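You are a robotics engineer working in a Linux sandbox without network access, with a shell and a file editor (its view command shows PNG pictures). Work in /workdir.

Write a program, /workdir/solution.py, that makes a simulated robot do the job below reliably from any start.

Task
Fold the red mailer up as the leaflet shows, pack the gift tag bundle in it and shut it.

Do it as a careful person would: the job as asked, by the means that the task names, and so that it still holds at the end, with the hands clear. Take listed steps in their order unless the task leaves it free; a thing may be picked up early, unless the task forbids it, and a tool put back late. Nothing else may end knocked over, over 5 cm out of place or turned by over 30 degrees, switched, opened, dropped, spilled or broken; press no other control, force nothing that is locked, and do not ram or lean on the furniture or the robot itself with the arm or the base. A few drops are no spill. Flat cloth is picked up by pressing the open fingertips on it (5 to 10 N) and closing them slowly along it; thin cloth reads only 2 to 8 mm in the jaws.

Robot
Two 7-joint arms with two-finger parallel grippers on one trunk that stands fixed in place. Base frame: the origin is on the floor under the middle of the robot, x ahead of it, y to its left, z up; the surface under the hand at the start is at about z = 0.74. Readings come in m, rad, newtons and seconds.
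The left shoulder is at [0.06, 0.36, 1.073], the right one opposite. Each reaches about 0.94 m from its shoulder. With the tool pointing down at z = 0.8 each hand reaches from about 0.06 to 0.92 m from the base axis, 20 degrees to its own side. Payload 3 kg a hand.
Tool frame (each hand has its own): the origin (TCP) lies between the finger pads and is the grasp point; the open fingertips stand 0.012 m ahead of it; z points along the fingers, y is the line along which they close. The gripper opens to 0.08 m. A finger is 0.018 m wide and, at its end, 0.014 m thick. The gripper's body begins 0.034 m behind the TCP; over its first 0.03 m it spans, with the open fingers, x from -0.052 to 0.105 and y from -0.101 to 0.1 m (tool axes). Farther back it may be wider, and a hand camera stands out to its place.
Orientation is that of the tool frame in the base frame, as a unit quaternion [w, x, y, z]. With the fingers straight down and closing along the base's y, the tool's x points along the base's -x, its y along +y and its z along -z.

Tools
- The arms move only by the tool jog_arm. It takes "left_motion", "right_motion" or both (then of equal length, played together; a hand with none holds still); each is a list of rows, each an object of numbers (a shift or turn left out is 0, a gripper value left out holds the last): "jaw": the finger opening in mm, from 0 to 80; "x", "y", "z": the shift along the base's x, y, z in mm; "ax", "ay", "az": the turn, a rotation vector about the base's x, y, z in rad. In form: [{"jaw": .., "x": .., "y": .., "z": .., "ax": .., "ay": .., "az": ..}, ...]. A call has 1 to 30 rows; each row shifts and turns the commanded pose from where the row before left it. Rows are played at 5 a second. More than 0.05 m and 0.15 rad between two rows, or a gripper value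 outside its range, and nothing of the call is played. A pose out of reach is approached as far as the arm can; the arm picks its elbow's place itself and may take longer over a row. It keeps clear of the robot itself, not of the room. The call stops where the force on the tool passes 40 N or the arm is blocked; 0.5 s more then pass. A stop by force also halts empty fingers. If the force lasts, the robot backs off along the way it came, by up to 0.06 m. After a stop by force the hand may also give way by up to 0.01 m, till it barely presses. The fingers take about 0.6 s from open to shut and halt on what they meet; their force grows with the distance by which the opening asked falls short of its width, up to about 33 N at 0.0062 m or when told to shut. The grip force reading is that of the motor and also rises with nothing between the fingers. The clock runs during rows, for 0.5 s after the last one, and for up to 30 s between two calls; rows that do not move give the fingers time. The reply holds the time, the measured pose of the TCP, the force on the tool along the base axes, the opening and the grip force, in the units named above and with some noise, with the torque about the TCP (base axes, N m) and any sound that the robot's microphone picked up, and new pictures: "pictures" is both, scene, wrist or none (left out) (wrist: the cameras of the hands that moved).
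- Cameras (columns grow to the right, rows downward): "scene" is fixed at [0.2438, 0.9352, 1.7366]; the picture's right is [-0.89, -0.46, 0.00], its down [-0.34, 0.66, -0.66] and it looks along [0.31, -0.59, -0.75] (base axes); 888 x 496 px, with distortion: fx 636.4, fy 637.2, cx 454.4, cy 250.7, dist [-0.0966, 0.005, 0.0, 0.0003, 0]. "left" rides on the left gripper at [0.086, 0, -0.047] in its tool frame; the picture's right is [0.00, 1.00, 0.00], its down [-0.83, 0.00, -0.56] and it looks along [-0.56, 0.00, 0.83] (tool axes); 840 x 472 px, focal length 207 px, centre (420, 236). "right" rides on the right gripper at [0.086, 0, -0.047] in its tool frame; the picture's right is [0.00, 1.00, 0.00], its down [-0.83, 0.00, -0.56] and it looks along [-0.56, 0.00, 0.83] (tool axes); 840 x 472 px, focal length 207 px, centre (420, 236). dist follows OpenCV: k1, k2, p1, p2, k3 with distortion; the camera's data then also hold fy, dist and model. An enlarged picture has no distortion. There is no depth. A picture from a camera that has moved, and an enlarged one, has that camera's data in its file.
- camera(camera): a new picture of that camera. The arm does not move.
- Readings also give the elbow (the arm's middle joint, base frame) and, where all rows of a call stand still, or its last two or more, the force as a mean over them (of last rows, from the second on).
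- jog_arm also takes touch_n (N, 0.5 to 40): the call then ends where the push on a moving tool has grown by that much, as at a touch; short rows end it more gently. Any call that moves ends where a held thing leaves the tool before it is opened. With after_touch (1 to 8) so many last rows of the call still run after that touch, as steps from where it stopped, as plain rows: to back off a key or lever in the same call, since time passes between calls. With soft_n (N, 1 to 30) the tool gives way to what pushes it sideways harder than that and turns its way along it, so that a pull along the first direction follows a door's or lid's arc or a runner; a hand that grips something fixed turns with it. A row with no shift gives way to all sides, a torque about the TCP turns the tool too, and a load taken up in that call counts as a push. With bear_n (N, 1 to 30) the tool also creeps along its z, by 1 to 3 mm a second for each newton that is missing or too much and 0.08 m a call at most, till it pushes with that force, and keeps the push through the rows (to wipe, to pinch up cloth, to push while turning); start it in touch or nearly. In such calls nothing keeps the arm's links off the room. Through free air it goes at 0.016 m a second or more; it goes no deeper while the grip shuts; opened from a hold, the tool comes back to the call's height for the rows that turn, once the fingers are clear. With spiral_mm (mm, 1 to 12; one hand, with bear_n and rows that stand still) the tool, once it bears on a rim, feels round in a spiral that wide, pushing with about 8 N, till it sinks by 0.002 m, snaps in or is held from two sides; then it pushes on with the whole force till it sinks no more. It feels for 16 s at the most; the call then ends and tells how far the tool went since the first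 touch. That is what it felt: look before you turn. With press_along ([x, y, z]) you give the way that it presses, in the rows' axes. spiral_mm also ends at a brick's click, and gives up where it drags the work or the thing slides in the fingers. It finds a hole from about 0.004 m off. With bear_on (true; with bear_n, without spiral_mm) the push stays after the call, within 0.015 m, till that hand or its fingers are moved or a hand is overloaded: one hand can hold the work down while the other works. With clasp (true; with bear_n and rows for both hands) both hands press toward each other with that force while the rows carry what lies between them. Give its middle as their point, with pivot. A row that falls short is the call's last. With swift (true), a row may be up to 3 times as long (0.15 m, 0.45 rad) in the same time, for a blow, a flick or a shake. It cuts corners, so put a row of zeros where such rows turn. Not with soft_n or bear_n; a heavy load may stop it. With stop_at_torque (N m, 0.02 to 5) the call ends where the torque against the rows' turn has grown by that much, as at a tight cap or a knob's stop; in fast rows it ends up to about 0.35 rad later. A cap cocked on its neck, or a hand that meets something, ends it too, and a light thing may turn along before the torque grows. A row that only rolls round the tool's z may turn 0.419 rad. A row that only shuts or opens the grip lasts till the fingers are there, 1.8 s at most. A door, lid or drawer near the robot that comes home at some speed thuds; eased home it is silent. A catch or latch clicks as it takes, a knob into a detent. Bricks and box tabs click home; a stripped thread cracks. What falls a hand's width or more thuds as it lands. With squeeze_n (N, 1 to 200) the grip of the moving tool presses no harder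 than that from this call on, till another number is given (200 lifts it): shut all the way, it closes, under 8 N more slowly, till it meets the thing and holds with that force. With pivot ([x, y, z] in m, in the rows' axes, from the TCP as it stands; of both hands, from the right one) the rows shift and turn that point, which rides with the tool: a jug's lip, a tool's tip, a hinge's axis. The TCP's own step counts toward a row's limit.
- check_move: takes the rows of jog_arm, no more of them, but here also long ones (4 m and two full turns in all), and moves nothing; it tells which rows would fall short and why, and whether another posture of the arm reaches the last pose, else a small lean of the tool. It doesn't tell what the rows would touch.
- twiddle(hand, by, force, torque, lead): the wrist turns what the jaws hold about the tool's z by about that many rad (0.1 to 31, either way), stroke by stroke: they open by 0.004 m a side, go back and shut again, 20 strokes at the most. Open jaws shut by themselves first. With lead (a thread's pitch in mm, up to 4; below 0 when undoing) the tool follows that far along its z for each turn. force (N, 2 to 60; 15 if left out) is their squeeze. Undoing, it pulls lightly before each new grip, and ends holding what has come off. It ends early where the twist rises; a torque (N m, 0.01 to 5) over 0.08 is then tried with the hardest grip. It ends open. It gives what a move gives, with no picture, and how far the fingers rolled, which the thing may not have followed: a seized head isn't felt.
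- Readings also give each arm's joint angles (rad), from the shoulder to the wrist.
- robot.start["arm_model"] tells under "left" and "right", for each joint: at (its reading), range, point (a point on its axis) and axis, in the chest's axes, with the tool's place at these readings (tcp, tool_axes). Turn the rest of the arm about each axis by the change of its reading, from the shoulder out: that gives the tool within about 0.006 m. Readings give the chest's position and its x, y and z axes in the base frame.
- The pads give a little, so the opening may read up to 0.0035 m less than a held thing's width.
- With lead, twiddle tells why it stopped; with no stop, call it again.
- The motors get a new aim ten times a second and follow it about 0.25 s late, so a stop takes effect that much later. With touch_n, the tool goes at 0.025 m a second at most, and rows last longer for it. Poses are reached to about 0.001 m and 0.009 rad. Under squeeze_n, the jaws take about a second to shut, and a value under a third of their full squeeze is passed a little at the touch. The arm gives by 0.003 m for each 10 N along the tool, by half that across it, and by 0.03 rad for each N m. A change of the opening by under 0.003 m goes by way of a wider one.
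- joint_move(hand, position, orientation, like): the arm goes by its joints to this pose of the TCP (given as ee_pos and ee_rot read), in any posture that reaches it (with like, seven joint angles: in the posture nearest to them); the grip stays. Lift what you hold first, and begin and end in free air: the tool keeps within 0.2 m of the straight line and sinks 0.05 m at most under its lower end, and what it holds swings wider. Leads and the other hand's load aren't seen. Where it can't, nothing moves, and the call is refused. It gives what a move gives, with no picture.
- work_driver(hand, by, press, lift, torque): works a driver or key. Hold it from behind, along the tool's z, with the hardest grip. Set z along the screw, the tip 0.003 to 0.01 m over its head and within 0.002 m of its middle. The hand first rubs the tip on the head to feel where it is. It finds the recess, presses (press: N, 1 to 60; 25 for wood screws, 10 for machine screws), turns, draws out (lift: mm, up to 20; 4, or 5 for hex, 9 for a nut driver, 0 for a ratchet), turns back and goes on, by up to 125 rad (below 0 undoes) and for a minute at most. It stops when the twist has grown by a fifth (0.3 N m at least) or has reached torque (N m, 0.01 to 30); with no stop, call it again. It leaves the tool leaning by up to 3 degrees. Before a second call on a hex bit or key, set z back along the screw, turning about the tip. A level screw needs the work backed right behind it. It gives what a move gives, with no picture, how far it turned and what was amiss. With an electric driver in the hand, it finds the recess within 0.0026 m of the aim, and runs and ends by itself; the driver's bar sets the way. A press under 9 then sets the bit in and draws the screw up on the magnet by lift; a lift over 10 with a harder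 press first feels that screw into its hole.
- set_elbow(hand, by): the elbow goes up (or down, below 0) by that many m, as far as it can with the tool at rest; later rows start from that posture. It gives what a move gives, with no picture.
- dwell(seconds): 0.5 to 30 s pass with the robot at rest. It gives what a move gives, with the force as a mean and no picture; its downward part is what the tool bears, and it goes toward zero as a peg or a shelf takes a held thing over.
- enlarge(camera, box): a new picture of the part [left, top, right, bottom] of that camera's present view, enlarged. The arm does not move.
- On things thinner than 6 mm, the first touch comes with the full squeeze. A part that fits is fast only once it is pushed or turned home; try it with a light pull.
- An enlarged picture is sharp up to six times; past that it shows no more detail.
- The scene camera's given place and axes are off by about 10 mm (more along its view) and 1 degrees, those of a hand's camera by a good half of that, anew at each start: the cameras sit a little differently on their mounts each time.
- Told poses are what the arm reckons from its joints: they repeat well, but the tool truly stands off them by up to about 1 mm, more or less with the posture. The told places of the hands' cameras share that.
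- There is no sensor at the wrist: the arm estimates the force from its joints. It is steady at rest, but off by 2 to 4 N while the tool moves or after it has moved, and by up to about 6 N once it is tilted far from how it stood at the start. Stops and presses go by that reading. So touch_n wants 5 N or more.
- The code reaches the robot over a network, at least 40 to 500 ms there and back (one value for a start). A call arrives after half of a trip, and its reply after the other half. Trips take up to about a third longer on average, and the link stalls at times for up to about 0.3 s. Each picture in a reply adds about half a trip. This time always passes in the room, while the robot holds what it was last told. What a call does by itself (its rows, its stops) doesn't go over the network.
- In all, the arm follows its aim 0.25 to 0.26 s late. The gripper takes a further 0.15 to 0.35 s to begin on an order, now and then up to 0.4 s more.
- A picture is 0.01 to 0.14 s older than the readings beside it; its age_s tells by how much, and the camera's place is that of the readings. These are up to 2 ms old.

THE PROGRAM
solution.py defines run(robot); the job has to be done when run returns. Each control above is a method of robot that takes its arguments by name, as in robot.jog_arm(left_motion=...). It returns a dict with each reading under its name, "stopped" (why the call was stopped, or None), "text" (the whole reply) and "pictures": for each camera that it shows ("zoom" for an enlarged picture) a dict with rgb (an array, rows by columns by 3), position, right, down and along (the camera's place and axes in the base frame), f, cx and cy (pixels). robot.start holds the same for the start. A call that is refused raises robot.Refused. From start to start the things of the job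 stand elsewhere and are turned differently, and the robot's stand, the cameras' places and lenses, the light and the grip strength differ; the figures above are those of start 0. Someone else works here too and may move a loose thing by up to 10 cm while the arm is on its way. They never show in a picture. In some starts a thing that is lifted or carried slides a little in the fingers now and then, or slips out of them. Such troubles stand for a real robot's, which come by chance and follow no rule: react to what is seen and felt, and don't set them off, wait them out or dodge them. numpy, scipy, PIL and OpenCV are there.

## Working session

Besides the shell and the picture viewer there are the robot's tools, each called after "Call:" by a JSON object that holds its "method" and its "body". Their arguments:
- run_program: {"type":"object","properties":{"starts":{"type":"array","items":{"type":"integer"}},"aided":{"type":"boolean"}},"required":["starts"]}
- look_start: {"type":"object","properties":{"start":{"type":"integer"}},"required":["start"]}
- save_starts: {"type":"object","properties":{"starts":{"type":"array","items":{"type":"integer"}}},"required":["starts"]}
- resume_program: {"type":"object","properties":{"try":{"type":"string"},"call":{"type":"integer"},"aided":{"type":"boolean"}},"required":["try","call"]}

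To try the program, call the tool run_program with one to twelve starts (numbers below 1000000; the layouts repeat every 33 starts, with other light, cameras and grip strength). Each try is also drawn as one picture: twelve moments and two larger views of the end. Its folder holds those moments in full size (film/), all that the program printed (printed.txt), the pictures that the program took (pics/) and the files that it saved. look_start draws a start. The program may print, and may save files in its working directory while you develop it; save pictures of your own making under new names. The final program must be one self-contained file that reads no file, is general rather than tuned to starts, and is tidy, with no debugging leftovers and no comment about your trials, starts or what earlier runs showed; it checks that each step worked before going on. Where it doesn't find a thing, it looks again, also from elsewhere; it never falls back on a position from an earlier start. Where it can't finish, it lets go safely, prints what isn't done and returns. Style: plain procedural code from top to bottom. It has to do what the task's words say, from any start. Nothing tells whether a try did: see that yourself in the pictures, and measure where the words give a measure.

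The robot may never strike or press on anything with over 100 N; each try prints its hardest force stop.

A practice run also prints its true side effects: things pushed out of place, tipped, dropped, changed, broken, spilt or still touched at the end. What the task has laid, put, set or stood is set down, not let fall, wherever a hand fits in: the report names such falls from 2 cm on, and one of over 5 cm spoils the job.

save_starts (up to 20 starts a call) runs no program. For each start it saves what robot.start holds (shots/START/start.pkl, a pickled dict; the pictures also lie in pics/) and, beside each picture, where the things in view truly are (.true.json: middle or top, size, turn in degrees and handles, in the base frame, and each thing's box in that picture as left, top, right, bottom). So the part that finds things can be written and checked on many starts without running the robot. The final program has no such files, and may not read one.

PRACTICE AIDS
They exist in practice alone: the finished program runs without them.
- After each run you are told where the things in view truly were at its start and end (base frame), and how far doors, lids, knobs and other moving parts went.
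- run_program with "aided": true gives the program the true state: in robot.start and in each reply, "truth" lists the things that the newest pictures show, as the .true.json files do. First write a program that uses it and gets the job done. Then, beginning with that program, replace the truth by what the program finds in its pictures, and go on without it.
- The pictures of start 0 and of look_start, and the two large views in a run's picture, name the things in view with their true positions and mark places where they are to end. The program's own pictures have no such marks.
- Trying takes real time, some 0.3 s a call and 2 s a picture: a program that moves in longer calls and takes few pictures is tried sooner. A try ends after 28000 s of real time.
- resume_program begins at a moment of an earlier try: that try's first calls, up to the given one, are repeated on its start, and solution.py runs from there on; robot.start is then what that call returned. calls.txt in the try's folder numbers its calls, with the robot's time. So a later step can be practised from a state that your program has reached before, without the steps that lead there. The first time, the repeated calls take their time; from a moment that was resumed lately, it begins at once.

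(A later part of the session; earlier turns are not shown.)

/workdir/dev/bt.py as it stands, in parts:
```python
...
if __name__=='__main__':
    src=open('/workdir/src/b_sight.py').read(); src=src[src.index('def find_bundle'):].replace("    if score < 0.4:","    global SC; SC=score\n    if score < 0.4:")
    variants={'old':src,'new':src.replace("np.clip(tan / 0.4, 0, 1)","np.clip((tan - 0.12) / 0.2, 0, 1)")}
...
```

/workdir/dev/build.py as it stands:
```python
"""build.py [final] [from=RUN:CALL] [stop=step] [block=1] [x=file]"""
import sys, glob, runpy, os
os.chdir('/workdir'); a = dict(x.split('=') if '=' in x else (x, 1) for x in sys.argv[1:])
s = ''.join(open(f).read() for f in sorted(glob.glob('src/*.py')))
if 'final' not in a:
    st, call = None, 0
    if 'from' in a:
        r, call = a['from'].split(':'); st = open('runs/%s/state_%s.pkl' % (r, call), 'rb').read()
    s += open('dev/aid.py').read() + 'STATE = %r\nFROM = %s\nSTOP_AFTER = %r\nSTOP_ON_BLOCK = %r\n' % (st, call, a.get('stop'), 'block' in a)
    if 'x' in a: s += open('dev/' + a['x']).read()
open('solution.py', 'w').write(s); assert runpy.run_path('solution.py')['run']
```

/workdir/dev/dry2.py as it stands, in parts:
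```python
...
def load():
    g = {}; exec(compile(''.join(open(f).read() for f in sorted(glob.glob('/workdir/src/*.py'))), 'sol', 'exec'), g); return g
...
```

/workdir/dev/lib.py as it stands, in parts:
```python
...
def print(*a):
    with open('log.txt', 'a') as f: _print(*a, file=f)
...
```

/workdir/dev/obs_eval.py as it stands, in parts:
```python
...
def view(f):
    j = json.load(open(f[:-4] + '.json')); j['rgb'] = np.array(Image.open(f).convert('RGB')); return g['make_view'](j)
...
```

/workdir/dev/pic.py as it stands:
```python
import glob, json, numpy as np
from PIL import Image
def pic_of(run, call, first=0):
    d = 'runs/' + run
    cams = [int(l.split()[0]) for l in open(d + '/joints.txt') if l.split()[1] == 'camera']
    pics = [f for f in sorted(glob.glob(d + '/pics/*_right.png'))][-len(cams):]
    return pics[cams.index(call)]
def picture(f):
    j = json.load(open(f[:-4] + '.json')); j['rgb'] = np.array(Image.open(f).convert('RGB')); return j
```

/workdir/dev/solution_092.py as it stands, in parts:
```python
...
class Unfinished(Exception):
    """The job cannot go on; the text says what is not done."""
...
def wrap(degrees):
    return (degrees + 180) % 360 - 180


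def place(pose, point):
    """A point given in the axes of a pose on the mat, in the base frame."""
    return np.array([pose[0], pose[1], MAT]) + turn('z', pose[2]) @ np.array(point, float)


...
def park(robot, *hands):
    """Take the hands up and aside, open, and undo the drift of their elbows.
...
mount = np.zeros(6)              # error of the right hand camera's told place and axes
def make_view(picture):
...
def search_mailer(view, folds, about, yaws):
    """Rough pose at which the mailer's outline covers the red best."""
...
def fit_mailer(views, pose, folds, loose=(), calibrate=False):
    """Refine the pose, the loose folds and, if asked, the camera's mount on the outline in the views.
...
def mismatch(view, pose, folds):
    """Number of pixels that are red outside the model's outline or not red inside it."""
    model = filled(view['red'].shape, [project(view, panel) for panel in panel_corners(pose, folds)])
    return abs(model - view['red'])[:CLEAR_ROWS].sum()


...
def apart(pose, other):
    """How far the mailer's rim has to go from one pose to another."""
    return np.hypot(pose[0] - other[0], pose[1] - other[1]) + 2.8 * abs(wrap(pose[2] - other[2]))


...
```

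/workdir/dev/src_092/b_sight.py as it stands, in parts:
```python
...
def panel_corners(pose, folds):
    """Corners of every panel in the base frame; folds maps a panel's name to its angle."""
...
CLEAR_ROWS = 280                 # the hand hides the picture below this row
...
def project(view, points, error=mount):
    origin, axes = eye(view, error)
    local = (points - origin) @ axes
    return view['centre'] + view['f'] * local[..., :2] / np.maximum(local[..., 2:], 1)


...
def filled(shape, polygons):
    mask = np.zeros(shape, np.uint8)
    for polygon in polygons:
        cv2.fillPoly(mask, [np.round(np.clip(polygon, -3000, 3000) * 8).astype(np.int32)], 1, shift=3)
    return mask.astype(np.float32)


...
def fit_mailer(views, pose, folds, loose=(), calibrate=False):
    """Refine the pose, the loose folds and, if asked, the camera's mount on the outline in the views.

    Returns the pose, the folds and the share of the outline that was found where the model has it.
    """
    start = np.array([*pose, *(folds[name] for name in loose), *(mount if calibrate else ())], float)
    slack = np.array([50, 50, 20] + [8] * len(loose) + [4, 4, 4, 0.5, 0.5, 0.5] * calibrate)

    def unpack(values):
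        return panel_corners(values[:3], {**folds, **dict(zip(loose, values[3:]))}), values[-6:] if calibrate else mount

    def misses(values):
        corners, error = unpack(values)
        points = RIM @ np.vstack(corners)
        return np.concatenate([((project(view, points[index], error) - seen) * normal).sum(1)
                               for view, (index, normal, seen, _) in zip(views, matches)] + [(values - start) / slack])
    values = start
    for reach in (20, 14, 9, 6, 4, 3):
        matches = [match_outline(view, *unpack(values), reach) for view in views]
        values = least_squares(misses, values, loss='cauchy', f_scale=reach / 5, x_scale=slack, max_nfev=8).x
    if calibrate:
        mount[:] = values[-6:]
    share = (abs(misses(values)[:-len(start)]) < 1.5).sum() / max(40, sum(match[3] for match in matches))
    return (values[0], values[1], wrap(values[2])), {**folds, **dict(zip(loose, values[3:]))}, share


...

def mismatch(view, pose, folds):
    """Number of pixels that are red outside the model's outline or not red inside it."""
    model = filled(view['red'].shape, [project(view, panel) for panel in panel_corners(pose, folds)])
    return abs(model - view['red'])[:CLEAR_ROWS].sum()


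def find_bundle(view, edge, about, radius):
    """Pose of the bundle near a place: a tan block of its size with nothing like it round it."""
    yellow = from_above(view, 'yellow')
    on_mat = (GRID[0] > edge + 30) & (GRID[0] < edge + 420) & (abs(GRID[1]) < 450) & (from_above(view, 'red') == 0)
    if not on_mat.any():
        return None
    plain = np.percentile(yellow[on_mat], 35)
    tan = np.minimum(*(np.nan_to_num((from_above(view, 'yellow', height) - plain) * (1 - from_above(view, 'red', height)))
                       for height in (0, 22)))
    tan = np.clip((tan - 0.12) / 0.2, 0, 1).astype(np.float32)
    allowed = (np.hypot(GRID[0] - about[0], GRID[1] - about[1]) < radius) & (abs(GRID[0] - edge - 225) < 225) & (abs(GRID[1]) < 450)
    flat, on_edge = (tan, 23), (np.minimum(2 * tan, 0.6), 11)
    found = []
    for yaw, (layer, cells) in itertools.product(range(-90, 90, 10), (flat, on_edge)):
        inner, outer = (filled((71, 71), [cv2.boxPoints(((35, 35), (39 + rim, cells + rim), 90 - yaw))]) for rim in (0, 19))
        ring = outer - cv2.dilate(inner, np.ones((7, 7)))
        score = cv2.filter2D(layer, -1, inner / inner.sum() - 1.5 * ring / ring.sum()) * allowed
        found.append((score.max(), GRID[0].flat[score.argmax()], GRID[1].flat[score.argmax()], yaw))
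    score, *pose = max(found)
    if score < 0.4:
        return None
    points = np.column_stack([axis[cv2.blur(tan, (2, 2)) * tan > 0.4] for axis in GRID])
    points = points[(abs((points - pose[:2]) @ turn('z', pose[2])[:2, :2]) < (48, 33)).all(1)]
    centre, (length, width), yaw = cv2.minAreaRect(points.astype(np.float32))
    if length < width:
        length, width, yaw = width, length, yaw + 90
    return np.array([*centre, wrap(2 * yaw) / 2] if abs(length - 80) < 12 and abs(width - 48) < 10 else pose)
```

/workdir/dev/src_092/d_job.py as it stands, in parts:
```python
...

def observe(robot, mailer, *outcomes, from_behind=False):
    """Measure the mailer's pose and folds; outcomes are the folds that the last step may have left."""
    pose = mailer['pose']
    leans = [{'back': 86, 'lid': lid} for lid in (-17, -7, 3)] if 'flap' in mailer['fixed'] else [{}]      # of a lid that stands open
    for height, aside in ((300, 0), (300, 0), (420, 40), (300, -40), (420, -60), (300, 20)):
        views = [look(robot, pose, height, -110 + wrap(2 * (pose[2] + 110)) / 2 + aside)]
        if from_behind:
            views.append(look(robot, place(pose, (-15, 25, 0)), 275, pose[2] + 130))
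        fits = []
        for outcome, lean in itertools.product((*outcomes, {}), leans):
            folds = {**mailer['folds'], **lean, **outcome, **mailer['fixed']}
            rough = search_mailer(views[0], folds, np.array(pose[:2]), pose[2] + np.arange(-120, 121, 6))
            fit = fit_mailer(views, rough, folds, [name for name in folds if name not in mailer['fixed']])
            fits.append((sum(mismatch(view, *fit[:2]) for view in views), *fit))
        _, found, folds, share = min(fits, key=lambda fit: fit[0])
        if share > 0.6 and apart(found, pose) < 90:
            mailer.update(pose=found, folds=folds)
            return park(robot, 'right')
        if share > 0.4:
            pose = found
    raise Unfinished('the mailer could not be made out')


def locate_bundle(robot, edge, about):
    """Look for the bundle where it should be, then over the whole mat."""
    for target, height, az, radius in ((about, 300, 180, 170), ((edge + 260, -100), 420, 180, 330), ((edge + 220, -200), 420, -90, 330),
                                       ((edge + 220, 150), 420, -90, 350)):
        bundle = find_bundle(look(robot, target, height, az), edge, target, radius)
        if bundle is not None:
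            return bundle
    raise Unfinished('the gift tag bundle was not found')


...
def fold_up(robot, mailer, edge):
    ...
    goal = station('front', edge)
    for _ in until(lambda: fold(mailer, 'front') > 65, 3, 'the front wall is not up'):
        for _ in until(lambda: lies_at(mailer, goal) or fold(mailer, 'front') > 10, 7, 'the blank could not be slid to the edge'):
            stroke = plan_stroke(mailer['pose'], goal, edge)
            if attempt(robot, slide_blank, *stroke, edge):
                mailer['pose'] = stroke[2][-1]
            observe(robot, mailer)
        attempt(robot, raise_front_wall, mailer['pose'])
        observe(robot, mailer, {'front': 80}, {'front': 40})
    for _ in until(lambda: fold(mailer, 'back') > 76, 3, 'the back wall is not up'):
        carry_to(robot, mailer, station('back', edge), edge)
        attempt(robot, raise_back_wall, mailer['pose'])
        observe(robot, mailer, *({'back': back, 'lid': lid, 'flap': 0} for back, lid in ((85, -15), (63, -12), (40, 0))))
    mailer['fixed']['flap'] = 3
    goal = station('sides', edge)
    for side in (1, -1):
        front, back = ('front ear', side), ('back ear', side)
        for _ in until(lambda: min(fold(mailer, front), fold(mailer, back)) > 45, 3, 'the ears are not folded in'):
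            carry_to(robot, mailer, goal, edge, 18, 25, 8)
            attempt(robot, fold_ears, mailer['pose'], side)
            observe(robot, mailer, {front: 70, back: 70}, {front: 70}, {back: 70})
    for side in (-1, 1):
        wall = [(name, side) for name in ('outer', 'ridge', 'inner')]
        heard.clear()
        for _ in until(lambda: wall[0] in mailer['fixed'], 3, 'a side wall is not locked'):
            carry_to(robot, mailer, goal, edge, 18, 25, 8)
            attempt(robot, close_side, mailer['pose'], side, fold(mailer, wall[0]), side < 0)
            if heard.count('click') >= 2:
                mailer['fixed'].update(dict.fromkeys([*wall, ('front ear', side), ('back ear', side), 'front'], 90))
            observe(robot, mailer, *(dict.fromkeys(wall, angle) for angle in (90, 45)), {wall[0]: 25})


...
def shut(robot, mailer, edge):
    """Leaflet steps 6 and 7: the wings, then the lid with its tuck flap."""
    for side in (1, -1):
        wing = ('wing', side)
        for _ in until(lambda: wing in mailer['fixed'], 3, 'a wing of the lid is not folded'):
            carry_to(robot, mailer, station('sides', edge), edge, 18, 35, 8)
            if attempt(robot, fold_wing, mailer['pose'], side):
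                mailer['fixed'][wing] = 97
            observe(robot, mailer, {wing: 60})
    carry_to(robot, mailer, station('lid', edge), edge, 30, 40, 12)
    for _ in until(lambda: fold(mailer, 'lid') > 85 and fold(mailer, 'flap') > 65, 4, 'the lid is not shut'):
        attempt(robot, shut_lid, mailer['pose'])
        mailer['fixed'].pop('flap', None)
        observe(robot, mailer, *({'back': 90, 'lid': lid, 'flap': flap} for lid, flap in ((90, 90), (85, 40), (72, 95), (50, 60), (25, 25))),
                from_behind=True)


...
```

```bash
cd /workdir && for r in 092_start166 093_start169; do echo == $r; python dev/ear_replay.py $r | awk '/STEP raise_back/{p=1} p' | awk '!/ sh 0\.[0-3]/' | cut -c1-150; done
```

```text
== 092_start166
STEP raise_back_wall 
pic 117_right.png
   mis  2431 sh 0.75 [499.6 214.2  23.3] front 90>83 back 85>89 lid -15>-21 flap 0>3
   mis  2423 sh 0.75 [499.6 214.2  23.3] front 90>83 back 63>89 lid -12>-21 flap 0>3
STEP carry 
pic 130_right.png
   mis  4974 sh 0.68 [639.8  11.8 -90.3] front 83>90 back 86>84 lid -17>-18
   mis  4974 sh 0.68 [639.8  11.8 -90.3] front 83>90 back 86>84 lid -7>-18
STEP fold_ears (1,)
pic 149_right.png
   mis  3900 sh 0.75 [639.6  11.  -90.9] front 90>91 back 86>83 lid -17>-19 f+ 70>71 b+ 70>73
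   mis  3900 sh 0.75 [639.6  11.  -90.9] front 90>91 back 86>83 lid -7>-19 f+ 70>71 b+ 70>73
   mis  4562 sh 0.66 [639.5  11.1 -90.9] front 90>91 back 86>83 lid -17>-19 f+ 70>71
   mis  4551 sh 0.65 [639.5   9.8 -90.8] front 90>91 back 86>100 lid -7>-66 f+ 70>70
   mis  4215 sh 0.77 [639.8  11.  -90.9] front 90>91 back 86>83 lid -17>-19 b+ 70>73
   mis  4215 sh 0.77 [639.8  11.  -90.9] front 90>91 back 86>83 lid -7>-19 b+ 70>73
   mis  4872 sh 0.67 [639.7  11.1 -90.9] front 90>91 back 86>83 lid -17>-20
   mis  4866 sh 0.67 [639.7  11.1 -90.9] front 90>91 back 86>83 lid -7>-20
STEP fold_ears (-1,)
pic 168_right.png
   mis  3640 sh 0.82 [638.7  10.6 -91.2] front 91>91 back 86>83 lid -17>-20 f+ 71>71 b+ 73>73 f- 70>70 b- 70>73
   mis  3641 sh 0.83 [638.7  10.6 -91.2] front 91>91 back 86>83 lid -7>-20 f+ 71>71 b+ 73>73 f- 70>70 b- 70>73
   mis  3690 sh 0.79 [638.7  10.6 -91.2] front 91>91 back 86>83 lid -17>-19 f+ 71>71 b+ 73>73 f- 70>70
   mis 15678 sh 0.55 [638.7  10.1 -91.2] front 91>91 back 86>85 lid -7>-107 f+ 71>71 b+ 73>76 f- 70>70
   mis  3655 sh 0.80 [638.8  10.6 -91.2] front 91>91 back 86>83 lid -17>-20 f+ 71>71 b+ 73>73 b- 70>73
   mis  3623 sh 0.81 [638.8  10.6 -91.2] front 91>91 back 86>83 lid -7>-20 f+ 71>71 b+ 73>72 b- 70>73
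   mis  3733 sh 0.77 [638.7  10.6 -91.2] front 91>91 back 86>83 lid -17>-19 f+ 71>71 b+ 73>73
   mis  3701 sh 0.78 [638.7  10.6 -91.2] front 91>91 back 86>83 lid -7>-20 f+ 71>71 b+ 73>74
STEP fold_ears (-1,)
pic 186_right.png
   mis  3235 sh 0.86 [638.4   9.9 -91.4] front 91>91 back 86>79 lid -17>-19 f+ 71>71 b+ 72>76 b- 70>77 f- 70>70
   mis  3235 sh 0.86 [638.4   9.9 -91.4] front 91>91 back 86>79 lid -7>-19 f+ 71>71 b+ 72>76 b- 70>77 f- 70>70
   mis  3235 sh 0.86 [638.4   9.9 -91.4] front 91>91 back 86>79 lid -17>-19 f+ 71>71 b+ 72>76 b- 73>77 f- 70>70
   mis  3235 sh 0.86 [638.4   9.9 -91.4] front 91>91 back 86>79 lid -7>-19 f+ 71>71 b+ 72>76 b- 73>77 f- 70>70
   mis  3296 sh 0.83 [638.4   9.9 -91.4] front 91>91 back 86>79 lid -17>-19 f+ 71>71 b+ 72>76 b- 70>77
   mis  3296 sh 0.83 [638.4   9.9 -91.4] front 91>91 back 86>79 lid -7>-19 f+ 71>71 b+ 72>76 b- 70>77
   mis  3297 sh 0.83 [638.4   9.9 -91.4] front 91>91 back 86>79 lid -17>-19 f+ 71>71 b+ 72>76 b- 73>77
   mis  3296 sh 0.83 [638.4   9.9 -91.4] front 91>91 back 86>79 lid -7>-19 f+ 71>71 b+ 72>76 b- 73>77
STEP close_side 
== 093_start169
STEP raise_back_wall 
pic 141_right.png
   mis  2389 sh 0.77 [502.5 212.2  24.8] front 89>83 back 85>90 lid -15>-21 flap 0>4
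   mis  2389 sh 0.77 [502.5 212.2  24.8] front 89>83 back 63>90 lid -12>-21 flap 0>4
STEP carry 
pic 154_right.png
   mis  2943 sh 0.72 [641.1  14.5 -90.3] front 83>90 back 86>86 lid -17>-20
   mis 12321 sh 0.42 [640.9 -11.8 -90.8] front 83>90 back 86>102 lid -7>-42
STEP fold_ears (1,)
pic 173_right.png
   mis  1887 sh 0.76 [643.9  14.1 -90.5] front 90>91 back 86>84 lid -17>-19 f+ 70>71 b+ 70>76
   mis  1887 sh 0.76 [643.9  14.1 -90.5] front 90>90 back 86>84 lid -7>-19 f+ 70>71 b+ 70>74
   mis  2450 sh 0.71 [643.7  14.2 -90.5] front 90>91 back 86>84 lid -17>-20 f+ 70>71
   mis  2450 sh 0.72 [643.7  14.2 -90.5] front 90>91 back 86>84 lid -7>-20 f+ 70>71
   mis  2161 sh 0.78 [644.   14.2 -90.5] front 90>90 back 86>84 lid -17>-19 b+ 70>76
   mis  2161 sh 0.78 [644.   14.2 -90.5] front 90>90 back 86>84 lid -7>-19 b+ 70>76
   mis  2725 sh 0.70 [643.9  14.2 -90.5] front 90>91 back 86>84 lid -17>-20
   mis  2725 sh 0.70 [643.9  14.2 -90.5] front 90>91 back 86>84 lid -7>-20
STEP fold_ears (-1,)
pic 191_right.png
   mis  2017 sh 0.86 [645.1  13.  -90.6] front 91>91 back 86>85 lid -17>-19 f+ 71>71 b+ 76>60 f- 70>70 b- 70>70
   mis  1806 sh 0.82 [645.3  13.7 -90.7] front 91>91 back 86>85 lid -7>-20 f+ 71>71 b+ 76>75 f- 70>70 b- 70>71
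   mis  2058 sh 0.83 [645.1  13.  -90.6] front 91>91 back 86>85 lid -17>-19 f+ 71>71 b+ 76>61 f- 70>70
   mis  2056 sh 0.84 [645.1  13.  -90.6] front 91>91 back 86>85 lid -7>-19 f+ 71>71 b+ 76>61 f- 70>70
   mis  1831 sh 0.83 [645.5  13.8 -90.8] front 91>91 back 86>86 lid -17>-21 f+ 71>71 b+ 76>55 b- 70>71
   mis  1805 sh 0.81 [645.5  13.9 -90.8] front 91>91 back 86>86 lid -7>-21 f+ 71>71 b+ 76>53 b- 70>71
   mis  2100 sh 0.80 [645.1  13.  -90.6] front 91>91 back 86>85 lid -17>-19 f+ 71>71 b+ 76>61
   mis  2117 sh 0.80 [645.1  13.  -90.6] front 91>91 back 86>85 lid -7>-19 f+ 71>71 b+ 76>74
STEP fold_ears (-1,)
pic 209_right.png
   mis  1327 sh 0.87 [647.1  12.1 -90.9] front 91>91 back 86>82 lid -17>-20 f+ 71>71 b+ 53>71 b- 70>70 f- 70>71
   mis  1327 sh 0.87 [647.1  12.1 -90.9] front 91>91 back 86>82 lid -7>-20 f+ 71>71 b+ 53>71 b- 70>70 f- 70>71
   mis  1327 sh 0.87 [647.1  12.1 -90.9] front 91>91 back 86>82 lid -17>-20 f+ 71>71 b+ 53>71 b- 71>71 f- 70>71
   mis  1327 sh 0.87 [647.1  12.1 -90.9] front 91>91 back 86>82 lid -7>-20 f+ 71>71 b+ 53>72 b- 71>71 f- 70>71
   mis  1403 sh 0.84 [647.2  12.1 -91. ] front 91>91 back 86>82 lid -17>-20 f+ 71>72 b+ 53>70 b- 70>70
   mis  1406 sh 0.84 [647.2  12.1 -91. ] front 91>91 back 86>82 lid -7>-20 f+ 71>72 b+ 53>70 b- 70>70
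   mis  1399 sh 0.84 [647.2  12.1 -91. ] front 91>91 back 86>82 lid -17>-20 f+ 71>71 b+ 53>70 b- 71>72
   mis  1403 sh 0.84 [647.2  12.1 -91. ] front 91>91 back 86>82 lid -7>-20 f+ 71>72 b+ 53>70 b- 71>71
STEP close_side 
```

```bash
cd /workdir && cat > dev/ear_eval.py <<'E'
"""Ear decisions on saved pictures, with the fits' own poses and on one common pose."""
import sys, glob, itertools, pickle; sys.path.insert(0, '/workdir/dev')
from pic import picture
import numpy as np, cv2
cv2.setNumThreads(1)
S = {}; exec(open('/workdir/dev/solution_092.py').read(), S); globals().update({k: v for k, v in S.items() if k[0] != '_'})
chain = {**pickle.load(open('/workdir/dev/chain_old1.pkl', 'rb')), **pickle.load(open('/workdir/dev/chain_old2.pkl', 'rb'))}
rng = np.random.default_rng(int(sys.argv[1])); res = []
for run_ in sorted({r for r, _ in chain})[int(sys.argv[1])::2]:
    d = '/workdir/runs/' + run_; pics = [f for f in sorted(glob.glob(d + '/pics/*_right.png')) if not f.endswith('000_right.png')]
    views = [make_view(picture(f)) for f in pics[:4]]; mount[:] = 0
    fit_mailer(views, search_mailer(views[0], {}, np.array((660, 0)), range(-180, 180, 6)), {}, calibrate=True)
    i0, i1, i2 = sorted(i for r, i in chain if r == run_)[3:6]
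    cases = [(1, i0, 0), (1, i1, 1), (-1, i1, 0)] + [(-1, i, 1) for i in range(i1 + 1 + (run_[-3:] == '184'), i2 + 1)] + [(-1, i2, 1)]
    line = []
    for side, i, true in cases:
        v = make_view(picture(pics[i])); pose = np.array(chain[run_, i1][0]) + rng.normal(0, (2, 2, 1))
        a, b = ('front ear', side), ('back ear', side); fixed = {'flap': 3, 'front': 90}
        prior = {('front ear', 1): 71, ('back ear', 1): 73} if side < 0 else {}
        fits = []
        for outcome, lid in itertools.product(({a: 70, b: 70}, {a: 70}, {b: 70}, {}), (-17, -7, 3)):
            folds = {**prior, 'back': 86, 'lid': lid, **outcome, **fixed}
            rough = search_mailer(v, folds, pose[:2], pose[2] + np.arange(-18, 19, 6))
            fit = fit_mailer([v], rough, folds, [n for n in folds if n not in fixed]); fits.append((mismatch(v, *fit[:2]), *fit))
        ok = lambda f: min(f.get(a, 0), f.get(b, 0)) > 45
        _, found, best, share = min(fits, key=lambda f: f[0])
        def margin(scored):
            yes = min([s for s, f in scored if ok(f)] or [1e5]); no = min([s for s, f in scored if not ok(f)] or [1e5]); return (no - yes) * (2 * true - 1)
        mixed = [{n: x if n in (a, b) else best[n] for n, x in f[2].items()} for f in fits]
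        m = margin([(f[0], f[2]) for f in fits]), margin([(mismatch(v, found, f), f) for f in mixed])
        res.append((side, true, *m)); line.append('%+d/%d %4.0f %4.0f' % (side, true, *m))
    print(run_, ' | '.join(line), flush=True)
E
(OMP_NUM_THREADS=1 nohup python dev/ear_eval.py 0 > /tmp/ee0.txt 2>&1 &); (OMP_NUM_THREADS=1 nohup python dev/ear_eval.py 1 > /tmp/ee1.txt 2>&1 &); cat dev/lg.sh; python dev/build.py stop=raise_front_wall
```

```text
#!/bin/bash
d=$(ls -d /workdir/runs/*|tail -1); cat $d/log.txt|sed -E 's/ [lr](be|fe|iwa|owa|wat)=(8[789]|9[0123])//g'|cut -c1-${1:-200}; tail -3 $d/printed.txt | grep -v "^$" | cut -c1-200
```

Call:
{"method": "run_program", "body": {"starts": [187,176], "aided": true}}

```text
start 187: the program ran to its end; ended at 236 s after 122 calls; force stops 7, the hardest at 40 N; side effects: none; picture: runs/097_start187/film.png
truly, at the start (base frame, m): red mailer middle [0.586, 0.066, 0.741], turned 68.0 degrees; gift tag bundle middle [0.73, -0.16, 0.751], turned -162.0 degrees; red mailer inside top [0.583, 0.068, 0.742], turned 68.0 degrees; red mailer right back ear middle [0.555, 0.194, 0.741], turned to 0.0 degrees (shut 90.0, open 0.0); red mailer right lid wing middle [0.476, 0.215, 0.741], turned to 0.0 degrees (shut 90.0, open 0.0); red mailer right inner wall middle [0.648, 0.219, 0.741], turned to 0.0 degrees (shut 90.0, open 0.0); red mailer right wall top middle [0.638, 0.195, 0.741], turned to 0.0 degrees (shut 90.0, open 0.0); red mailer right outer wall middle [0.628, 0.169, 0.741], turned to -0.0 degrees (shut 90.0, open 0.0); red mailer back wall middle [0.513, 0.096, 0.741], turned to -0.0 degrees (shut 90.0, open 0.0); red mailer lid middle [0.442, 0.125, 0.741], turned to -0.0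 degrees (shut 90.0, open 0.0); red mailer left inner wall middle [0.524, -0.087, 0.741], turned to 0.0 degrees (shut 90.0, open 0.0); red mailer right front ear middle [0.698, 0.136, 0.741], turned to -0.0 degrees (shut 90.0, open 0.0); red mailer left wall top middle [0.534, -0.062, 0.741], turned to 0.0 degrees (shut 90.0, open 0.0); red mailer tuck flap middle [0.373, 0.153, 0.741], turned to -0.0 degrees (shut 90.0, open 0.0); red mailer left outer wall middle [0.545, -0.036, 0.741], turned to -0.0 degrees (shut 90.0, open 0.0); red mailer left front ear middle [0.618, -0.061, 0.741], turned to -0.0 degrees (shut 90.0, open 0.0)
truly, at the end (base frame, m): red mailer middle [0.455, 0.139, 0.741], turned -89.0 degrees; gift tag bundle middle [0.456, -0.245, 0.751], turned -180.0 degrees; red mailer inside top [0.459, 0.139, 0.742], turned -89.0 degrees; reindeer hind leg middle [0.602, -0.54, 0.754], turned -90.0 degrees; brush tree middle [0.612, 0.785, 0.78], turned -90.0 degrees; brush tree middle [0.697, 0.775, 0.78], turned -90.0 degrees; reindeer foreleg middle [0.602, -0.597, 0.754], turned -90.0 degrees; red mailer left inner wall middle [0.45, 0.304, 0.741], turned to 0.0 degrees (shut 90.0, open 0.0); lamp post middle [0.517, 0.805, 0.778], turned -90.0 degrees; red mailer left lid wing middle [0.61, 0.239, 0.741], turned to 0.1 degrees (shut 90.0, open 0.0); red mailer left back ear middle [0.529, 0.247, 0.741], turned to 0.1 degrees (shut 90.0, open 0.0); red mailer left wall top middle [0.451, 0.277, 0.741], turned to 0.0 degrees (shut 90.0, open 0.0); ribbed rest middle [0.602, -0.625, 0.746], turned 0.0 degrees; reindeer hind leg middle [0.602, -0.654, 0.754], turned -90.0 degrees; red mailer left outer wall middle [0.452, 0.25, 0.741], turned to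 0.0 degrees (shut 90.0, open 0.0); red mailer left front ear middle [0.385, 0.239, 0.765], turned to -37.3 degrees (shut 90.0, open 0.0)
truly, parts that move: red mailer right back ear turns from 90 (shut) to 0 (open) degrees: 0 at the start, 0 to 0.1 on the way, 0.1 at the end; red mailer right lid wing turns from 90 (shut) to 0 (open) degrees: 0 at the start, 0 to 0.1 on the way, 0.1 at the end; red mailer right inner wall turns from 90 (shut) to 0 (open) degrees: 0 at the start, -0.1 to 0 on the way, 0 at the end; red mailer right wall top turns from 90 (shut) to 0 (open) degrees: 0 at the start, -0.1 to 0 on the way, 0 at the end; red mailer right outer wall turns from 90 (shut) to 0 (open) degrees: -0 at the start, -0 to 0.2 on the way, 0 at the end; red mailer back wall turns from 90 (shut) to 0 (open) degrees: -0 at the start, -0.3 to -0 on the way, 0 at the end; red mailer lid turns from 90 (shut) to 0 (open) degrees: -0 at the start, -0 to 0.1 on the way, 0 at the end; red mailer left inner wall turns from 90 (shut) to 0 (open) degrees: 0 at the start, 0 to 0.1 on the way, 0 at the end
Not done: folding, packing, shutting (dev halt).

start 176: the program ran to its end; ended at 185 s after 86 calls; force stops 3, the hardest at 40 N; side effects: none; picture: runs/097_start176/film.png
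truly, at the start (base frame, m): red mailer middle [0.524, -0.088, 0.741], turned -20.0 degrees; gift tag bundle middle [0.628, -0.337, 0.751], turned -155.0 degrees; red mailer inside top [0.526, -0.084, 0.742], turned -20.0 degrees; red mailer tuck flap middle [0.605, 0.128, 0.741], turned to -0.0 degrees (shut 90.0, open 0.0); red mailer right lid wing middle [0.669, 0.027, 0.741], turned to 0.0 degrees (shut 90.0, open 0.0); red mailer lid middle [0.579, 0.058, 0.741], turned to -0.0 degrees (shut 90.0, open 0.0); red mailer front wall middle [0.497, -0.161, 0.741], turned to 0.0 degrees (shut 90.0, open 0.0); red mailer right back ear middle [0.651, -0.053, 0.741], turned to 0.0 degrees (shut 90.0, open 0.0); red mailer back wall middle [0.552, -0.014, 0.741], turned to -0.0 degrees (shut 90.0, open 0.0); red mailer left lid wing middle [0.489, 0.093, 0.741], turned to 0.0 degrees (shut 90.0, open 0.0); red mailer right front ear middle [0.598, -0.197, 0.741], turned to -0.0 degrees (shut 90.0, open 0.0); red mailer left front ear middle [0.398, -0.123, 0.741], turned to -0.0 degrees (shut 90.0, open 0.0); leaflet middle [0.934, -0.033, 0.871], turned -92.0 degrees; red mailer left back ear middle [0.451, 0.021, 0.741], turned to 0.0 degrees (shut 90.0, open 0.0); red mailer right outer wall middle [0.629, -0.127, 0.741], turned to -0.0 degrees (shut 90.0, open 0.0); red mailer right wall top middle [0.654, -0.136, 0.741], turned to 0.0 degrees (shut 90.0, open 0.0)
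truly, at the end (base frame, m): red mailer middle [0.453, 0.137, 0.741], turned -89.0 degrees; gift tag bundle middle [0.456, -0.248, 0.751], turned -180.0 degrees; red mailer inside top [0.457, 0.137, 0.742], turned -89.0 degrees; brush tree middle [0.612, 0.685, 0.78], turned -90.0 degrees; brush tree middle [0.697, 0.675, 0.78], turned -90.0 degrees; lamp post middle [0.517, 0.705, 0.778], turned -90.0 degrees; red mailer left inner wall middle [0.45, 0.302, 0.741], turned to -0.0 degrees (shut 90.0, open 0.0); little snowman middle [0.497, 0.795, 0.77], turned -90.0 degrees; red mailer left lid wing middle [0.609, 0.236, 0.741], turned to 0.2 degrees (shut 90.0, open 0.0); red mailer left back ear middle [0.528, 0.245, 0.742], turned to 1.2 degrees (shut 90.0, open 0.0); red mailer left wall top middle [0.45, 0.275, 0.741], turned to -0.0 degrees (shut 90.0, open 0.0); red mailer left outer wall middle [0.451, 0.248, 0.741], turned to 0.0 degrees (shut 90.0, open 0.0); red mailer left front ear middle [0.385, 0.238, 0.764], turned to -32.8 degrees (shut 90.0, open 0.0); red mailer right inner wall middle [0.457, -0.028, 0.741], turned to 0.0 degrees (shut 90.0, open 0.0)
truly, parts that move: red mailer tuck flap turns from 90 (shut) to 0 (open) degrees: -0 at the start, -0 to -0 on the way, -0 at the end; red mailer right lid wing turns from 90 (shut) to 0 (open) degrees: 0 at the start, 0 to 0 on the way, 0 at the end; red mailer lid turns from 90 (shut) to 0 (open) degrees: -0 at the start, -0 to 0.1 on the way, 0 at the end; red mailer front wall turns from 90 (shut) to 0 (open) degrees: 0 at the start, 0 to 160.4 on the way, 90.3 at the end; red mailer right back ear turns from 90 (shut) to 0 (open) degrees: 0 at the start, 0 to 0 on the way, 0 at the end;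 red mailer back wall turns from 90 (shut) to 0 (open) degrees: -0 at the start, -0 to -0 on the way, 0 at the end; red mailer left lid wing turns from 90 (shut) to 0 (open) degrees: 0 at the start, 0 to 0.2 on the way, 0.2 at the end; red mailer right front ear turns from 90 (shut) to 0 (open) degrees: -0 at the start, -68.5 to 0.5 on the way, -32.8 at the end
Not done: folding, packing, shutting (dev halt).
```

```bash
cd /workdir && cp dev/solution_092.py solution.py; cat /tmp/ee0.txt /tmp/ee1.txt; ls runs | tail -2; for d in runs/097*; do echo == $d; grep -B2 -A1 STOPPED $d/log.txt | cut -c1-200 | head -50; done
```

```text
092_start154 +1/0   63  109 | +1/1  348  309 | -1/0  -53  -58 | -1/1   60   60 | -1/1   60   60
092_start156 +1/0  235  235 | +1/1  370  375 | -1/0  -43  -43 | -1/1   62   63 | -1/1   82   63
092_start159 +1/0  214  197 | +1/1  320  355 | -1/0  -33  -63 | -1/1   70   65 | -1/1   70   65
092_start161 +1/0  238  249 | +1/1  324  290 | -1/0  -63  -49 | -1/1   49   59 | -1/1   49   59
092_start164 +1/0  167  186 | +1/1  326  360 | -1/0  -64  -53 | -1/1   28   63 | -1/1   28   63
092_start166 +1/0  255  288 | +1/1  311  343 | -1/0  -39  -38 | -1/1   49   68 | -1/1   48   63 | -1/1   50   63
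093_start167 +1/0  250  291 | +1/1   65  378 | -1/0  -23  -50 | -1/1  141   79 | -1/1   79   79
093_start169 +1/0  139  159 | +1/1  294  348 | -1/0  -59  -62 | -1/1   33   61 | -1/1    7   67 | -1/1   29   67
093_start171 +1/0  304  333 | +1/1  285  286 | -1/0  -27  -21 | -1/1   69   57 | -1/1   90   57
093_start173 +1/0  384  419 | +1/1  256  296 | -1/0  -16   -6 | -1/1   62   62 | -1/1   61   62
093_start175 +1/0  200  200 | +1/1  396  393 | -1/0  -48  -45 | -1/1   78   64 | -1/1   89   64
093_start177 +1/0  180  166 | +1/1  301  327 | -1/0  -49  -60 | -1/1   66   69 | -1/1   71   63
096_start179 +1/0  200  222 | +1/1  442  454 | -1/0 -117  -64 | -1/1   55   79 | -1/1   89   79
096_start182 +1/0  202  222 | +1/1  345  372 | -1/0  -42  -52 | -1/1   77   68 | -1/1   77   67
096_start184 +1/0 -102  -27 | +1/1  -62   21 | -1/0  -36  -72 | -1/1  104   78 | -1/1   46   69 | -1/1   71   69 | -1/1   64   69
096_start186 +1/0  304  321 | +1/1  311  353 | -1/0  -29  -44 | -1/1   63   67 | -1/1   29   67
096_start188 +1/0  627  548 | +1/1  523  418 | -1/0  -31  -26 | -1/1   68   68 | -1/1   71   68
096_start190 +1/0  186  183 | +1/1  282  315 | -1/0  -18  -53 | -1/1   68   68 | -1/1   68   68
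092_start155 +1/0  206  220 | +1/1  484  483 | -1/0  -46  -40 | -1/1   85   87 | -1/1   97   87
092_start157 +1/0  217  206 | +1/1  468  469 | -1/0  -63  -48 | -1/1   34   69 | -1/1   41   69
092_start160 +1/0  406  429 | +1/1  446  454 | -1/0  -61  -53 | -1/1   52   82 | -1/1   43   82
092_start163 +1/0    4   27 | +1/1  334  315 | -1/0  -35  -59 | -1/1   61   61 | -1/1   61   61
092_start165 +1/0  630  572 | +1/1  374  371 | -1/0  -64  -64 | -1/1   40   64 | -1/1   53   64
092_start181 +1/0  306  300 | +1/1  359  418 | -1/0  -30  -30 | -1/1   42   72 | -1/1  103   77
093_start168 +1/0  186  203 | +1/1  278  377 | -1/0  -46  -56 | -1/1   65   67 | -1/1   65   67
093_start170 +1/0  258  241 | +1/1  275  326 | -1/0   -8  -41 | -1/1   54   62 | -1/1   54   62
093_start172 +1/0  245  237 | +1/1  388  430 | -1/0  -51  -47 | -1/1   60   81 | -1/1   91   81
093_start174 +1/0  157  163 | +1/1  280  337 | -1/0  -50  -51 | -1/1   31   62 | -1/1   31   62
093_start176 +1/0  244  200 | +1/1  323  330 | -1/0  -50  -52 | -1/1   66   60 | -1/1   48   60
093_start178 +1/0  189  171 | +1/1  314  364 | -1/0    9  -63 | -1/1   95   73 | -1/1   98   73
096_start180 +1/0  141  181 | +1/1  372  432 | -1/0  -42  -47 | -1/1   76   70 | -1/1   66   70
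096_start183 +1/0  261  250 | +1/1  402  412 | -1/0  -51  -40 | -1/1   48   72 | -1/1   48   72
096_start185 +1/0  204  209 | +1/1  356  361 | -1/0  -46  -47 | -1/1   71   64 | -1/1   71   64
096_start187 +1/0   97  108 | +1/1  351  338 | -1/0   -9  -41 | -1/1    6   64 | -1/1    6   64
096_start189 +1/0  283  252 | +1/1  292  290 | -1/0  -46  -46 | -1/1   36   52 | -1/1   33   53
096_start191 +1/0  308  301 | +1/1  348  365 | -1/0  -15  -12 | -1/1   68   69 | -1/1   69   69
097_start176
097_start187
== runs/097_start176
  slide_blank:10 #33 t=67 L[-158.3 80.4 6.0] f[-1 -0 -0] w0.0 R[158.8 -79.5 5.9] f[-1 -0 1] w0.0 |  [1 0 1] y0 t0
  slide_blank:11 #34 t=70 L[-158.1 80.8 0.4] f[-1 -1 -0] R[158.9 -79.4 0.7] f[-2 -2 -1] w0.0 |  [1 0 1] y0 t0
* STOPPED stopped in row 7 (left hand): the force on the tool passed its limit at 40 N (the readings [0.50 0.48 0.18 2.44 -0.36 0.23 1.00] [0.40 0.70 -0.15 1.97 0.20 0.49 0.11]
  slide_blank:11 #35 t=71 L[-158.3 80.2 0.2] f[-2 2 5] R[158.1 -79.2 0.0] f[-0 -1 2] w0.0 |  [1 0 1] y0 t0
--
  slide_blank:17 #50 t=97 L[-134.5 361.0 1.6] f[0 -1 -0] R[34.9 77.4 0.7] f[-0 -1 1] w0.0 | lbe=2 [-53 214 1] y-34 t0
  slide_blank:17 #51 t=99 L[-117.6 368.1 0.4] f[-1 -0 0] R[17.8 68.3 0.6] f[-0 -2 0] w0.0 |  [-53 215 1] y-41 t0
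* STOPPED stopped in row 5 (left hand): the force on the tool passed its limit at 40 N (the readings [-0.11 0.51 0.18 2.39 -0.33 0.27 0.37] [0.71 0.70 -0.12 1.97 0.17 0.48 0.46]
  slide_blank:17 #52 t=100 L[-112.3 373.2 0.3] f[-1 -2 -0] R[14.4 67.9 0.8] f[-1 -1 -0] w0.0 |  [-53 216 1] y-42 t0
  slide_blank:17 #53 t=102 L[-102.0 376.4 0.4] f[-1 1 0] R[2.4 63.7 0.8] f[-2 -2 -1] w0.0 |  [-54 217 1] y-47 t0
* STOPPED stopped in row 4 (left hand): the force on the tool passed its limit at 40 N (the readings [-0.12 0.54 0.19 2.33 -0.32 0.30 0.35] [0.73 0.67 -0.12 2.02 0.18 0.46 0.47]
  slide_blank:17 #54 t=104 L[-89.9 379.0 0.5] f[-2 0 -1] R[-9.5 60.9 0.4] f[-1 -1 1] w0.0 |  [-53 217 1] y-51 t0
== runs/097_start187
  slide_blank:17 #75 t=132 L[-146.9 69.2 1.0] f[-1 2 0] w0.0 R[147.7 -70.4 1.0] f[-2 -1 -0] w0.0 |  [-0 -0 1] y0 t0
  slide_blank:17 #76 t=133 L[-144.3 66.4 0.8] f[0 2 -0] w3.9 R[144.4 -66.5 1.7] f[-2 -1 1] w0.0 |  [1 -1 1] y1 t0
* STOPPED stopped in row 1 (left hand): the force on the tool passed its limit at 40 N (the readings [0.26 0.38 0.08 2.70 -0.33 0.07 0.65] [0.57 1.12 0.02 1.13 -0.03 0.89 0.60]
  slide_blank:17 #77 t=134 L[-144.3 66.8 0.7] f[-2 -2 5] R[144.3 -66.3 0.8] f[0 0 1] w0.0 |  [-0 -3 1] y2 t0
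  slide_blank:17 #78 t=135 L[-142.0 74.2 0.9] f[1 2 2] R[141.4 -73.5 0.5] f[-1 -3 0] w0.0 |  [0 -4 1] y-1 t0
* STOPPED stopped in row 3 (left hand): the force on the tool passed its limit at 40 N (the readings [0.24 0.38 0.07 2.70 -0.33 0.07 0.64] [0.56 1.09 0.02 1.19 -0.03 0.86 0.59]
  slide_blank:17 #79 t=137 L[-136.8 88.5 0.6] f[-6 -4 6] R[134.2 -88.5 1.0] f[-0 -3 0] w0.0 |  [-2 -4 1] y-6 t0
  slide_blank:17 #80 t=139 L[-131.6 97.6 1.0] f[0 1 1] R[128.9 -95.9 0.6] f[-1 -2 0] w0.0 |  [-2 -3 1] y-10 t0
* STOPPED stopped in row 4 (left hand): the force on the tool passed its limit at 40 N (the readings [0.16 0.38 0.08 2.69 -0.34 0.08 0.57] [0.54 1.00 0.02 1.35 -0.03 0.78 0.58]
  slide_blank:17 #81 t=140 L[-130.3 99.2 1.0] f[-1 0 -1] R[127.9 -97.6 0.7] f[-2 -1 -0] w0.0 |  [-2 -3 1] y-11 t0
* STOPPED stopped in row 3 (left hand): the force on the tool passed its limit at 40 N (the readings [0.15 0.38 0.09 2.69 -0.34 0.08 0.57] [0.54 1.00 0.02 1.37 -0.03 0.77 0.58]
  slide_blank:17 #82 t=143 L[-123.5 108.3 0.7] f[0 0 0] R[120.9 -105.8 1.0] f[-2 -3 0] w0.0 |  [-2 -4 1] y-15 t0
* STOPPED stopped in row 12 (left hand): the force on the tool passed its limit at 40 N (the reading [0.14 0.38 0.08 2.67 -0.34 0.09 0.55] [0.54 0.96 0.02 1.43 -0.03 0.74 0.57]
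  slide_blank:17 #83 t=145 L[-121.9 111.5 0.8] f[-2 -3 3] R[121.0 -107.8 1.1] f[-1 -1 1] w0.0 |  [-2 -4 1] y-15 t0
  slide_blank:17 #84 t=146 L[-120.1 113.4 2.4] f[0 -0 5] R[119.1 -109.6 1.1] f[-1 -0 3] w0.0 |  [-4 -5 1] y-16 t0
* STOPPED stopped in row 2 (left hand): the force on the tool passed its limit at 40 N (the readings [0.12 0.38 0.09 2.67 -0.34 0.09 0.53] [0.53 0.95 0.02 1.45 -0.03 0.73 0.57]
  slide_blank:17 #85 t=148 L[-113.1 122.1 2.5] f[0 1 6] R[110.0 -118.0 0.2] f[-2 -2 1] w0.0 |  [-5 -6 1] y-20 t0
* STOPPED stopped in row 7 (left hand): the force on the tool passed its limit at 40 N (the readings [0.09 0.39 0.09 2.65 -0.34 0.10 0.50] [0.53 0.92 0.02 1.52 -0.03 0.70 0.57]
  slide_blank:17 #86 t=150 L[-106.6 128.6 1.6] f[-5 -5 11] R[102.4 -124.7 0.7] f[-0 -2 1] w0.0 |  [-5 -6 1] y-23 t0
```

```bash
cd /workdir && python - <<'E'
import re
p='src/b_sight.py'; s=open(p).read()
old="""        values = least_squares(misses, values, loss='cauchy', f_scale=reach / 5, x_scale=slack, max_nfev=8).x
"""
new=old+"""        values = np.clip(values, start - 4 * slack, start + 4 * slack)
"""
assert old in s; s=s.replace(old,new)
old=s[s.index("def mismatch("):s.index("def find_bundle(")]
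new='''def mismatch(views, pose, folds):
    """Number of pixels that are red outside the model's outline or not red inside it."""
    panels = panel_corners(pose, folds)
    return sum(abs(filled(view['red'].shape, [project(view, panel) for panel in panels]) - view['red'])[:CLEAR_ROWS].sum() for view in views)


'''
s=s.replace(old,new); open(p,'w').write(s)

p='src/d_job.py'; s=open(p).read()
old=s[s.index("def observe("):s.index("def locate_bundle(")]
new='''def observe(robot, mailer, *outcomes, second=None):
    """Measure the mailer's pose and folds; outcomes are the folds that the last step may have left.

    second is the target, height and az of a further look, in the mailer's axes.
    """
    pose = mailer['pose']
    leans = [{'back': 86, 'lid': lid} for lid in (-17, -7, 3)] if 'flap' in mailer['fixed'] else [{}]      # of a lid that stands open
    in_doubt = set().union(*outcomes)
    for height, aside in ((300, 0), (300, 0), (420, 40), (300, -40), (420, -60), (300, 20)):
        views = [look(robot, pose, height, -110 + wrap(2 * (pose[2] + 110)) / 2 + aside)]
        if second:
            views.append(look(robot, place(pose, second[0]), second[1], pose[2] + second[2]))
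        fits = []
        for outcome, lean in itertools.product((*outcomes, {}), leans):
            folds = {**mailer['folds'], **lean, **outcome, **mailer['fixed']}
            rough = search_mailer(views[0], folds, np.array(pose[:2]), pose[2] + np.arange(-120, 121, 6))
            fits.append(fit_mailer(views, rough, folds, [name for name in folds if name not in mailer['fixed']]))
        found, best, share = min(fits, key=lambda fit: mismatch(views, *fit[:2]))
        if share > 0.6 and apart(found, pose) < 90:
            rivals = [{name: angle if name in in_doubt else best[name] for name, angle in fit[1].items()} for fit in fits]
            mailer.update(pose=found, folds=min(rivals, key=lambda folds: mismatch(views, found, folds)))
            return park(robot, 'right')
        if share > 0.4:
            pose = found
    raise Unfinished('the mailer could not be made out')


'''
s=s.replace(old,new)
old="""        observe(robot, mailer, {'front': 80}, {'front': 40})
"""
new=old+"""    mailer['fixed']['front'] = 89
"""
assert old in s; s=s.replace(old,new)
old="""            observe(robot, mailer, {front: 70, back: 70}, {front: 70}, {back: 70})
"""
new="""            observe(robot, mailer, *({front: a, back: b} for a in (70, -25) for b in (70, -5)), second=((70 * side - 100, -30, 0), 300, 0))
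"""
assert old in s; s=s.replace(old,new)
old="""                from_behind=True)"""
new="""                second=((-15, 25, 0), 275, 130))"""
assert old in s; s=s.replace(old,new)
old="""('back ear', side), 'front'], 90))"""
new="""('back ear', side)], 90))"""
assert old in s; s=s.replace(old,new)
open(p,'w').write(s)
E
cat > dev/lid_eval.py <<'E'
"""lid_eval.py solution half: the last decision of the finished runs, from shaken starting poses."""
import sys, glob, pickle; sys.path.insert(0, '/workdir/dev')
from pic import picture
import numpy as np, cv2
cv2.setNumThreads(1)
S = {}; exec(open(sys.argv[1]).read(), S); S['park'] = lambda *a: None
new = 'second' in S['observe'].__kwdefaults__; rng = np.random.default_rng(1); line = []
for d in sorted(glob.glob('/workdir/runs/09[236]_*')):
    if d.endswith('184'): continue
    pics = [f for f in sorted(glob.glob(d + '/pics/*_right.png')) if not f.endswith('000_right.png')]
    views = [S['make_view'](picture(f)) for f in pics[:4]]; S['mount'][:] = 0
    S['fit_mailer'](views, S['search_mailer'](views[0], {}, np.array((660, 0)), range(-180, 180, 6)), {}, calibrate=True)
    edge = S['find_table_edge'](views[2]); out = []
    for pair in [pics[-2:]] * 2 + [pics[-4:-2]] * 4 * d.endswith('154'):
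        fixed = {(n, s): 90 for n in ('outer', 'ridge', 'inner', 'front ear', 'back ear') for s in (1, -1)}
        fixed.update({'front': 89 if new else 90, ('wing', 1): 97, ('wing', -1): 97})
        m = dict(pose=tuple(np.array(S['station']('lid', edge)) + rng.normal(0, (2, 2, 1))), folds={'back': 86, 'lid': -5, 'flap': 3}, fixed=fixed)
        n = []
        def look(*a): n.append(1); return S['make_view'](picture(pair[(len(n) - 1) % 2]))
        S['look'] = look
        S['observe'](None, m, *({'back': 90, 'lid': l, 'flap': f} for l, f in ((90, 90), (85, 40), (72, 95), (50, 60), (25, 25))), **({'second': ((0, 0, 0), 0, 0)} if new else {'from_behind': True}))
        f = m['folds']; out.append('%.0f,%.0f,%.0f%s%s' % (f['back'], f['lid'], f['flap'], '' if f['lid'] > 85 and f['flap'] > 65 else ' MISSED', '!' * (len(n) > 2)))
    print(d[-3:], ' '.join(out), end=' | ', flush=True)
E
cat src/*.py > /tmp/new.py; (OMP_NUM_THREADS=1 python dev/lid_eval.py dev/solution_092.py > /tmp/l0.txt 2>&1 &); OMP_NUM_THREADS=1 python dev/lid_eval.py /tmp/new.py > /tmp/l1.txt 2>&1; sleep 8; cat /tmp/l0.txt; echo; echo; cat /tmp/l1.txt
```

```text
154 91,88,79 91,88,79 91,88,78 91,88,78 91,88,78 91,88,78 | 155 92,88,77 92,88,77 | 156 91,88,78 91,88,78 | 157 91,89,77 91,89,77 | 159 92,88,78 92,88,78 | 160 91,88,89 91,88,89 | 161 92,88,77 92,88,77 | 163 91,88,78 91,88,78 | 164 92,89,77 91,89,77 | 165 90,88,89 90,88,89 | 166 92,88,89 92,88,76 | 181 91,89,78 91,89,78 | 167 91,89,89 91,89,89 | 168 91,88,77 91,88,77 | 169 92,88,89 92,88,77 | 170 91,88,78 91,88,78 | 171 92,88,77 92,88,77 | 172 91,88,79 91,88,79 | 173 90,89,78 90,89,90 | 174 91,88,89 91,88,89 | 175 92,88,77 92,88,77 | 176 91,88,78 91,88,90 | 177 91,88,90 91,88,90 | 178 90,116,25 MISSED 91,88,78 | 179 91,89,90 91,89,76 | 180 92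,88,78 92,88,78 | 182 91,89,89 91,89,89 | 183 92,88,76 92,88,76 | 185 91,88,78 91,88,78 | 186 90,89,78 90,89,90 | 187 92,88,77 92,88,77 | 188 92,88,77 92,88,77 | 189 92,88,75 92,88,75 | 190 91,88,78 91,88,78 | 191 91,89,90 91,89,90 | 

154 91,88,90 91,88,90 91,88,90 91,88,90 91,88,90 91,88,90 | 155 92,88,90 92,88,90 | 156 92,88,78 92,88,78 | 157 91,89,90 91,89,90 | 159 92,88,78 92,88,78 | 160 91,88,90 91,88,78 | 161 92,88,77 92,88,77 | 163 91,88,90 91,88,90 | 164 92,89,77 92,89,77 | 165 90,88,79 90,88,90 | 166 92,88,90 92,88,90 | 181 91,88,90 91,88,90 | 167 90,89,90 90,89,90 | 168 92,88,90 92,88,77 | 169 92,88,77 92,88,77 | 170 91,88,78 91,88,78 | 171 92,88,90 92,88,90 | 172 91,88,90 91,88,90 | 173 90,89,90 90,89,90 | 174 91,88,90 91,88,90 | 175 92,88,77 92,88,77 | 176 91,88,90 91,88,90 | 177 91,88,90 91,88,78 | 178 91,88,90 91,88,90 | 179 91,88,76 91,88,76 | 180 92,88,78 92,88,78 | 182 91,89,90 91,89,90 | 183 92,88,76 92,88,76 | 185 91,89,90 91,89,90 | 186 90,89,78 90,89,90 | 187 92,88,90 92,88,90 | 188 92,88,89 92,88,89 | 189 92,88,90 92,88,90 | 190 91,88,90 91,88,90 | 191 91,89,90 91,89,90 | 
```

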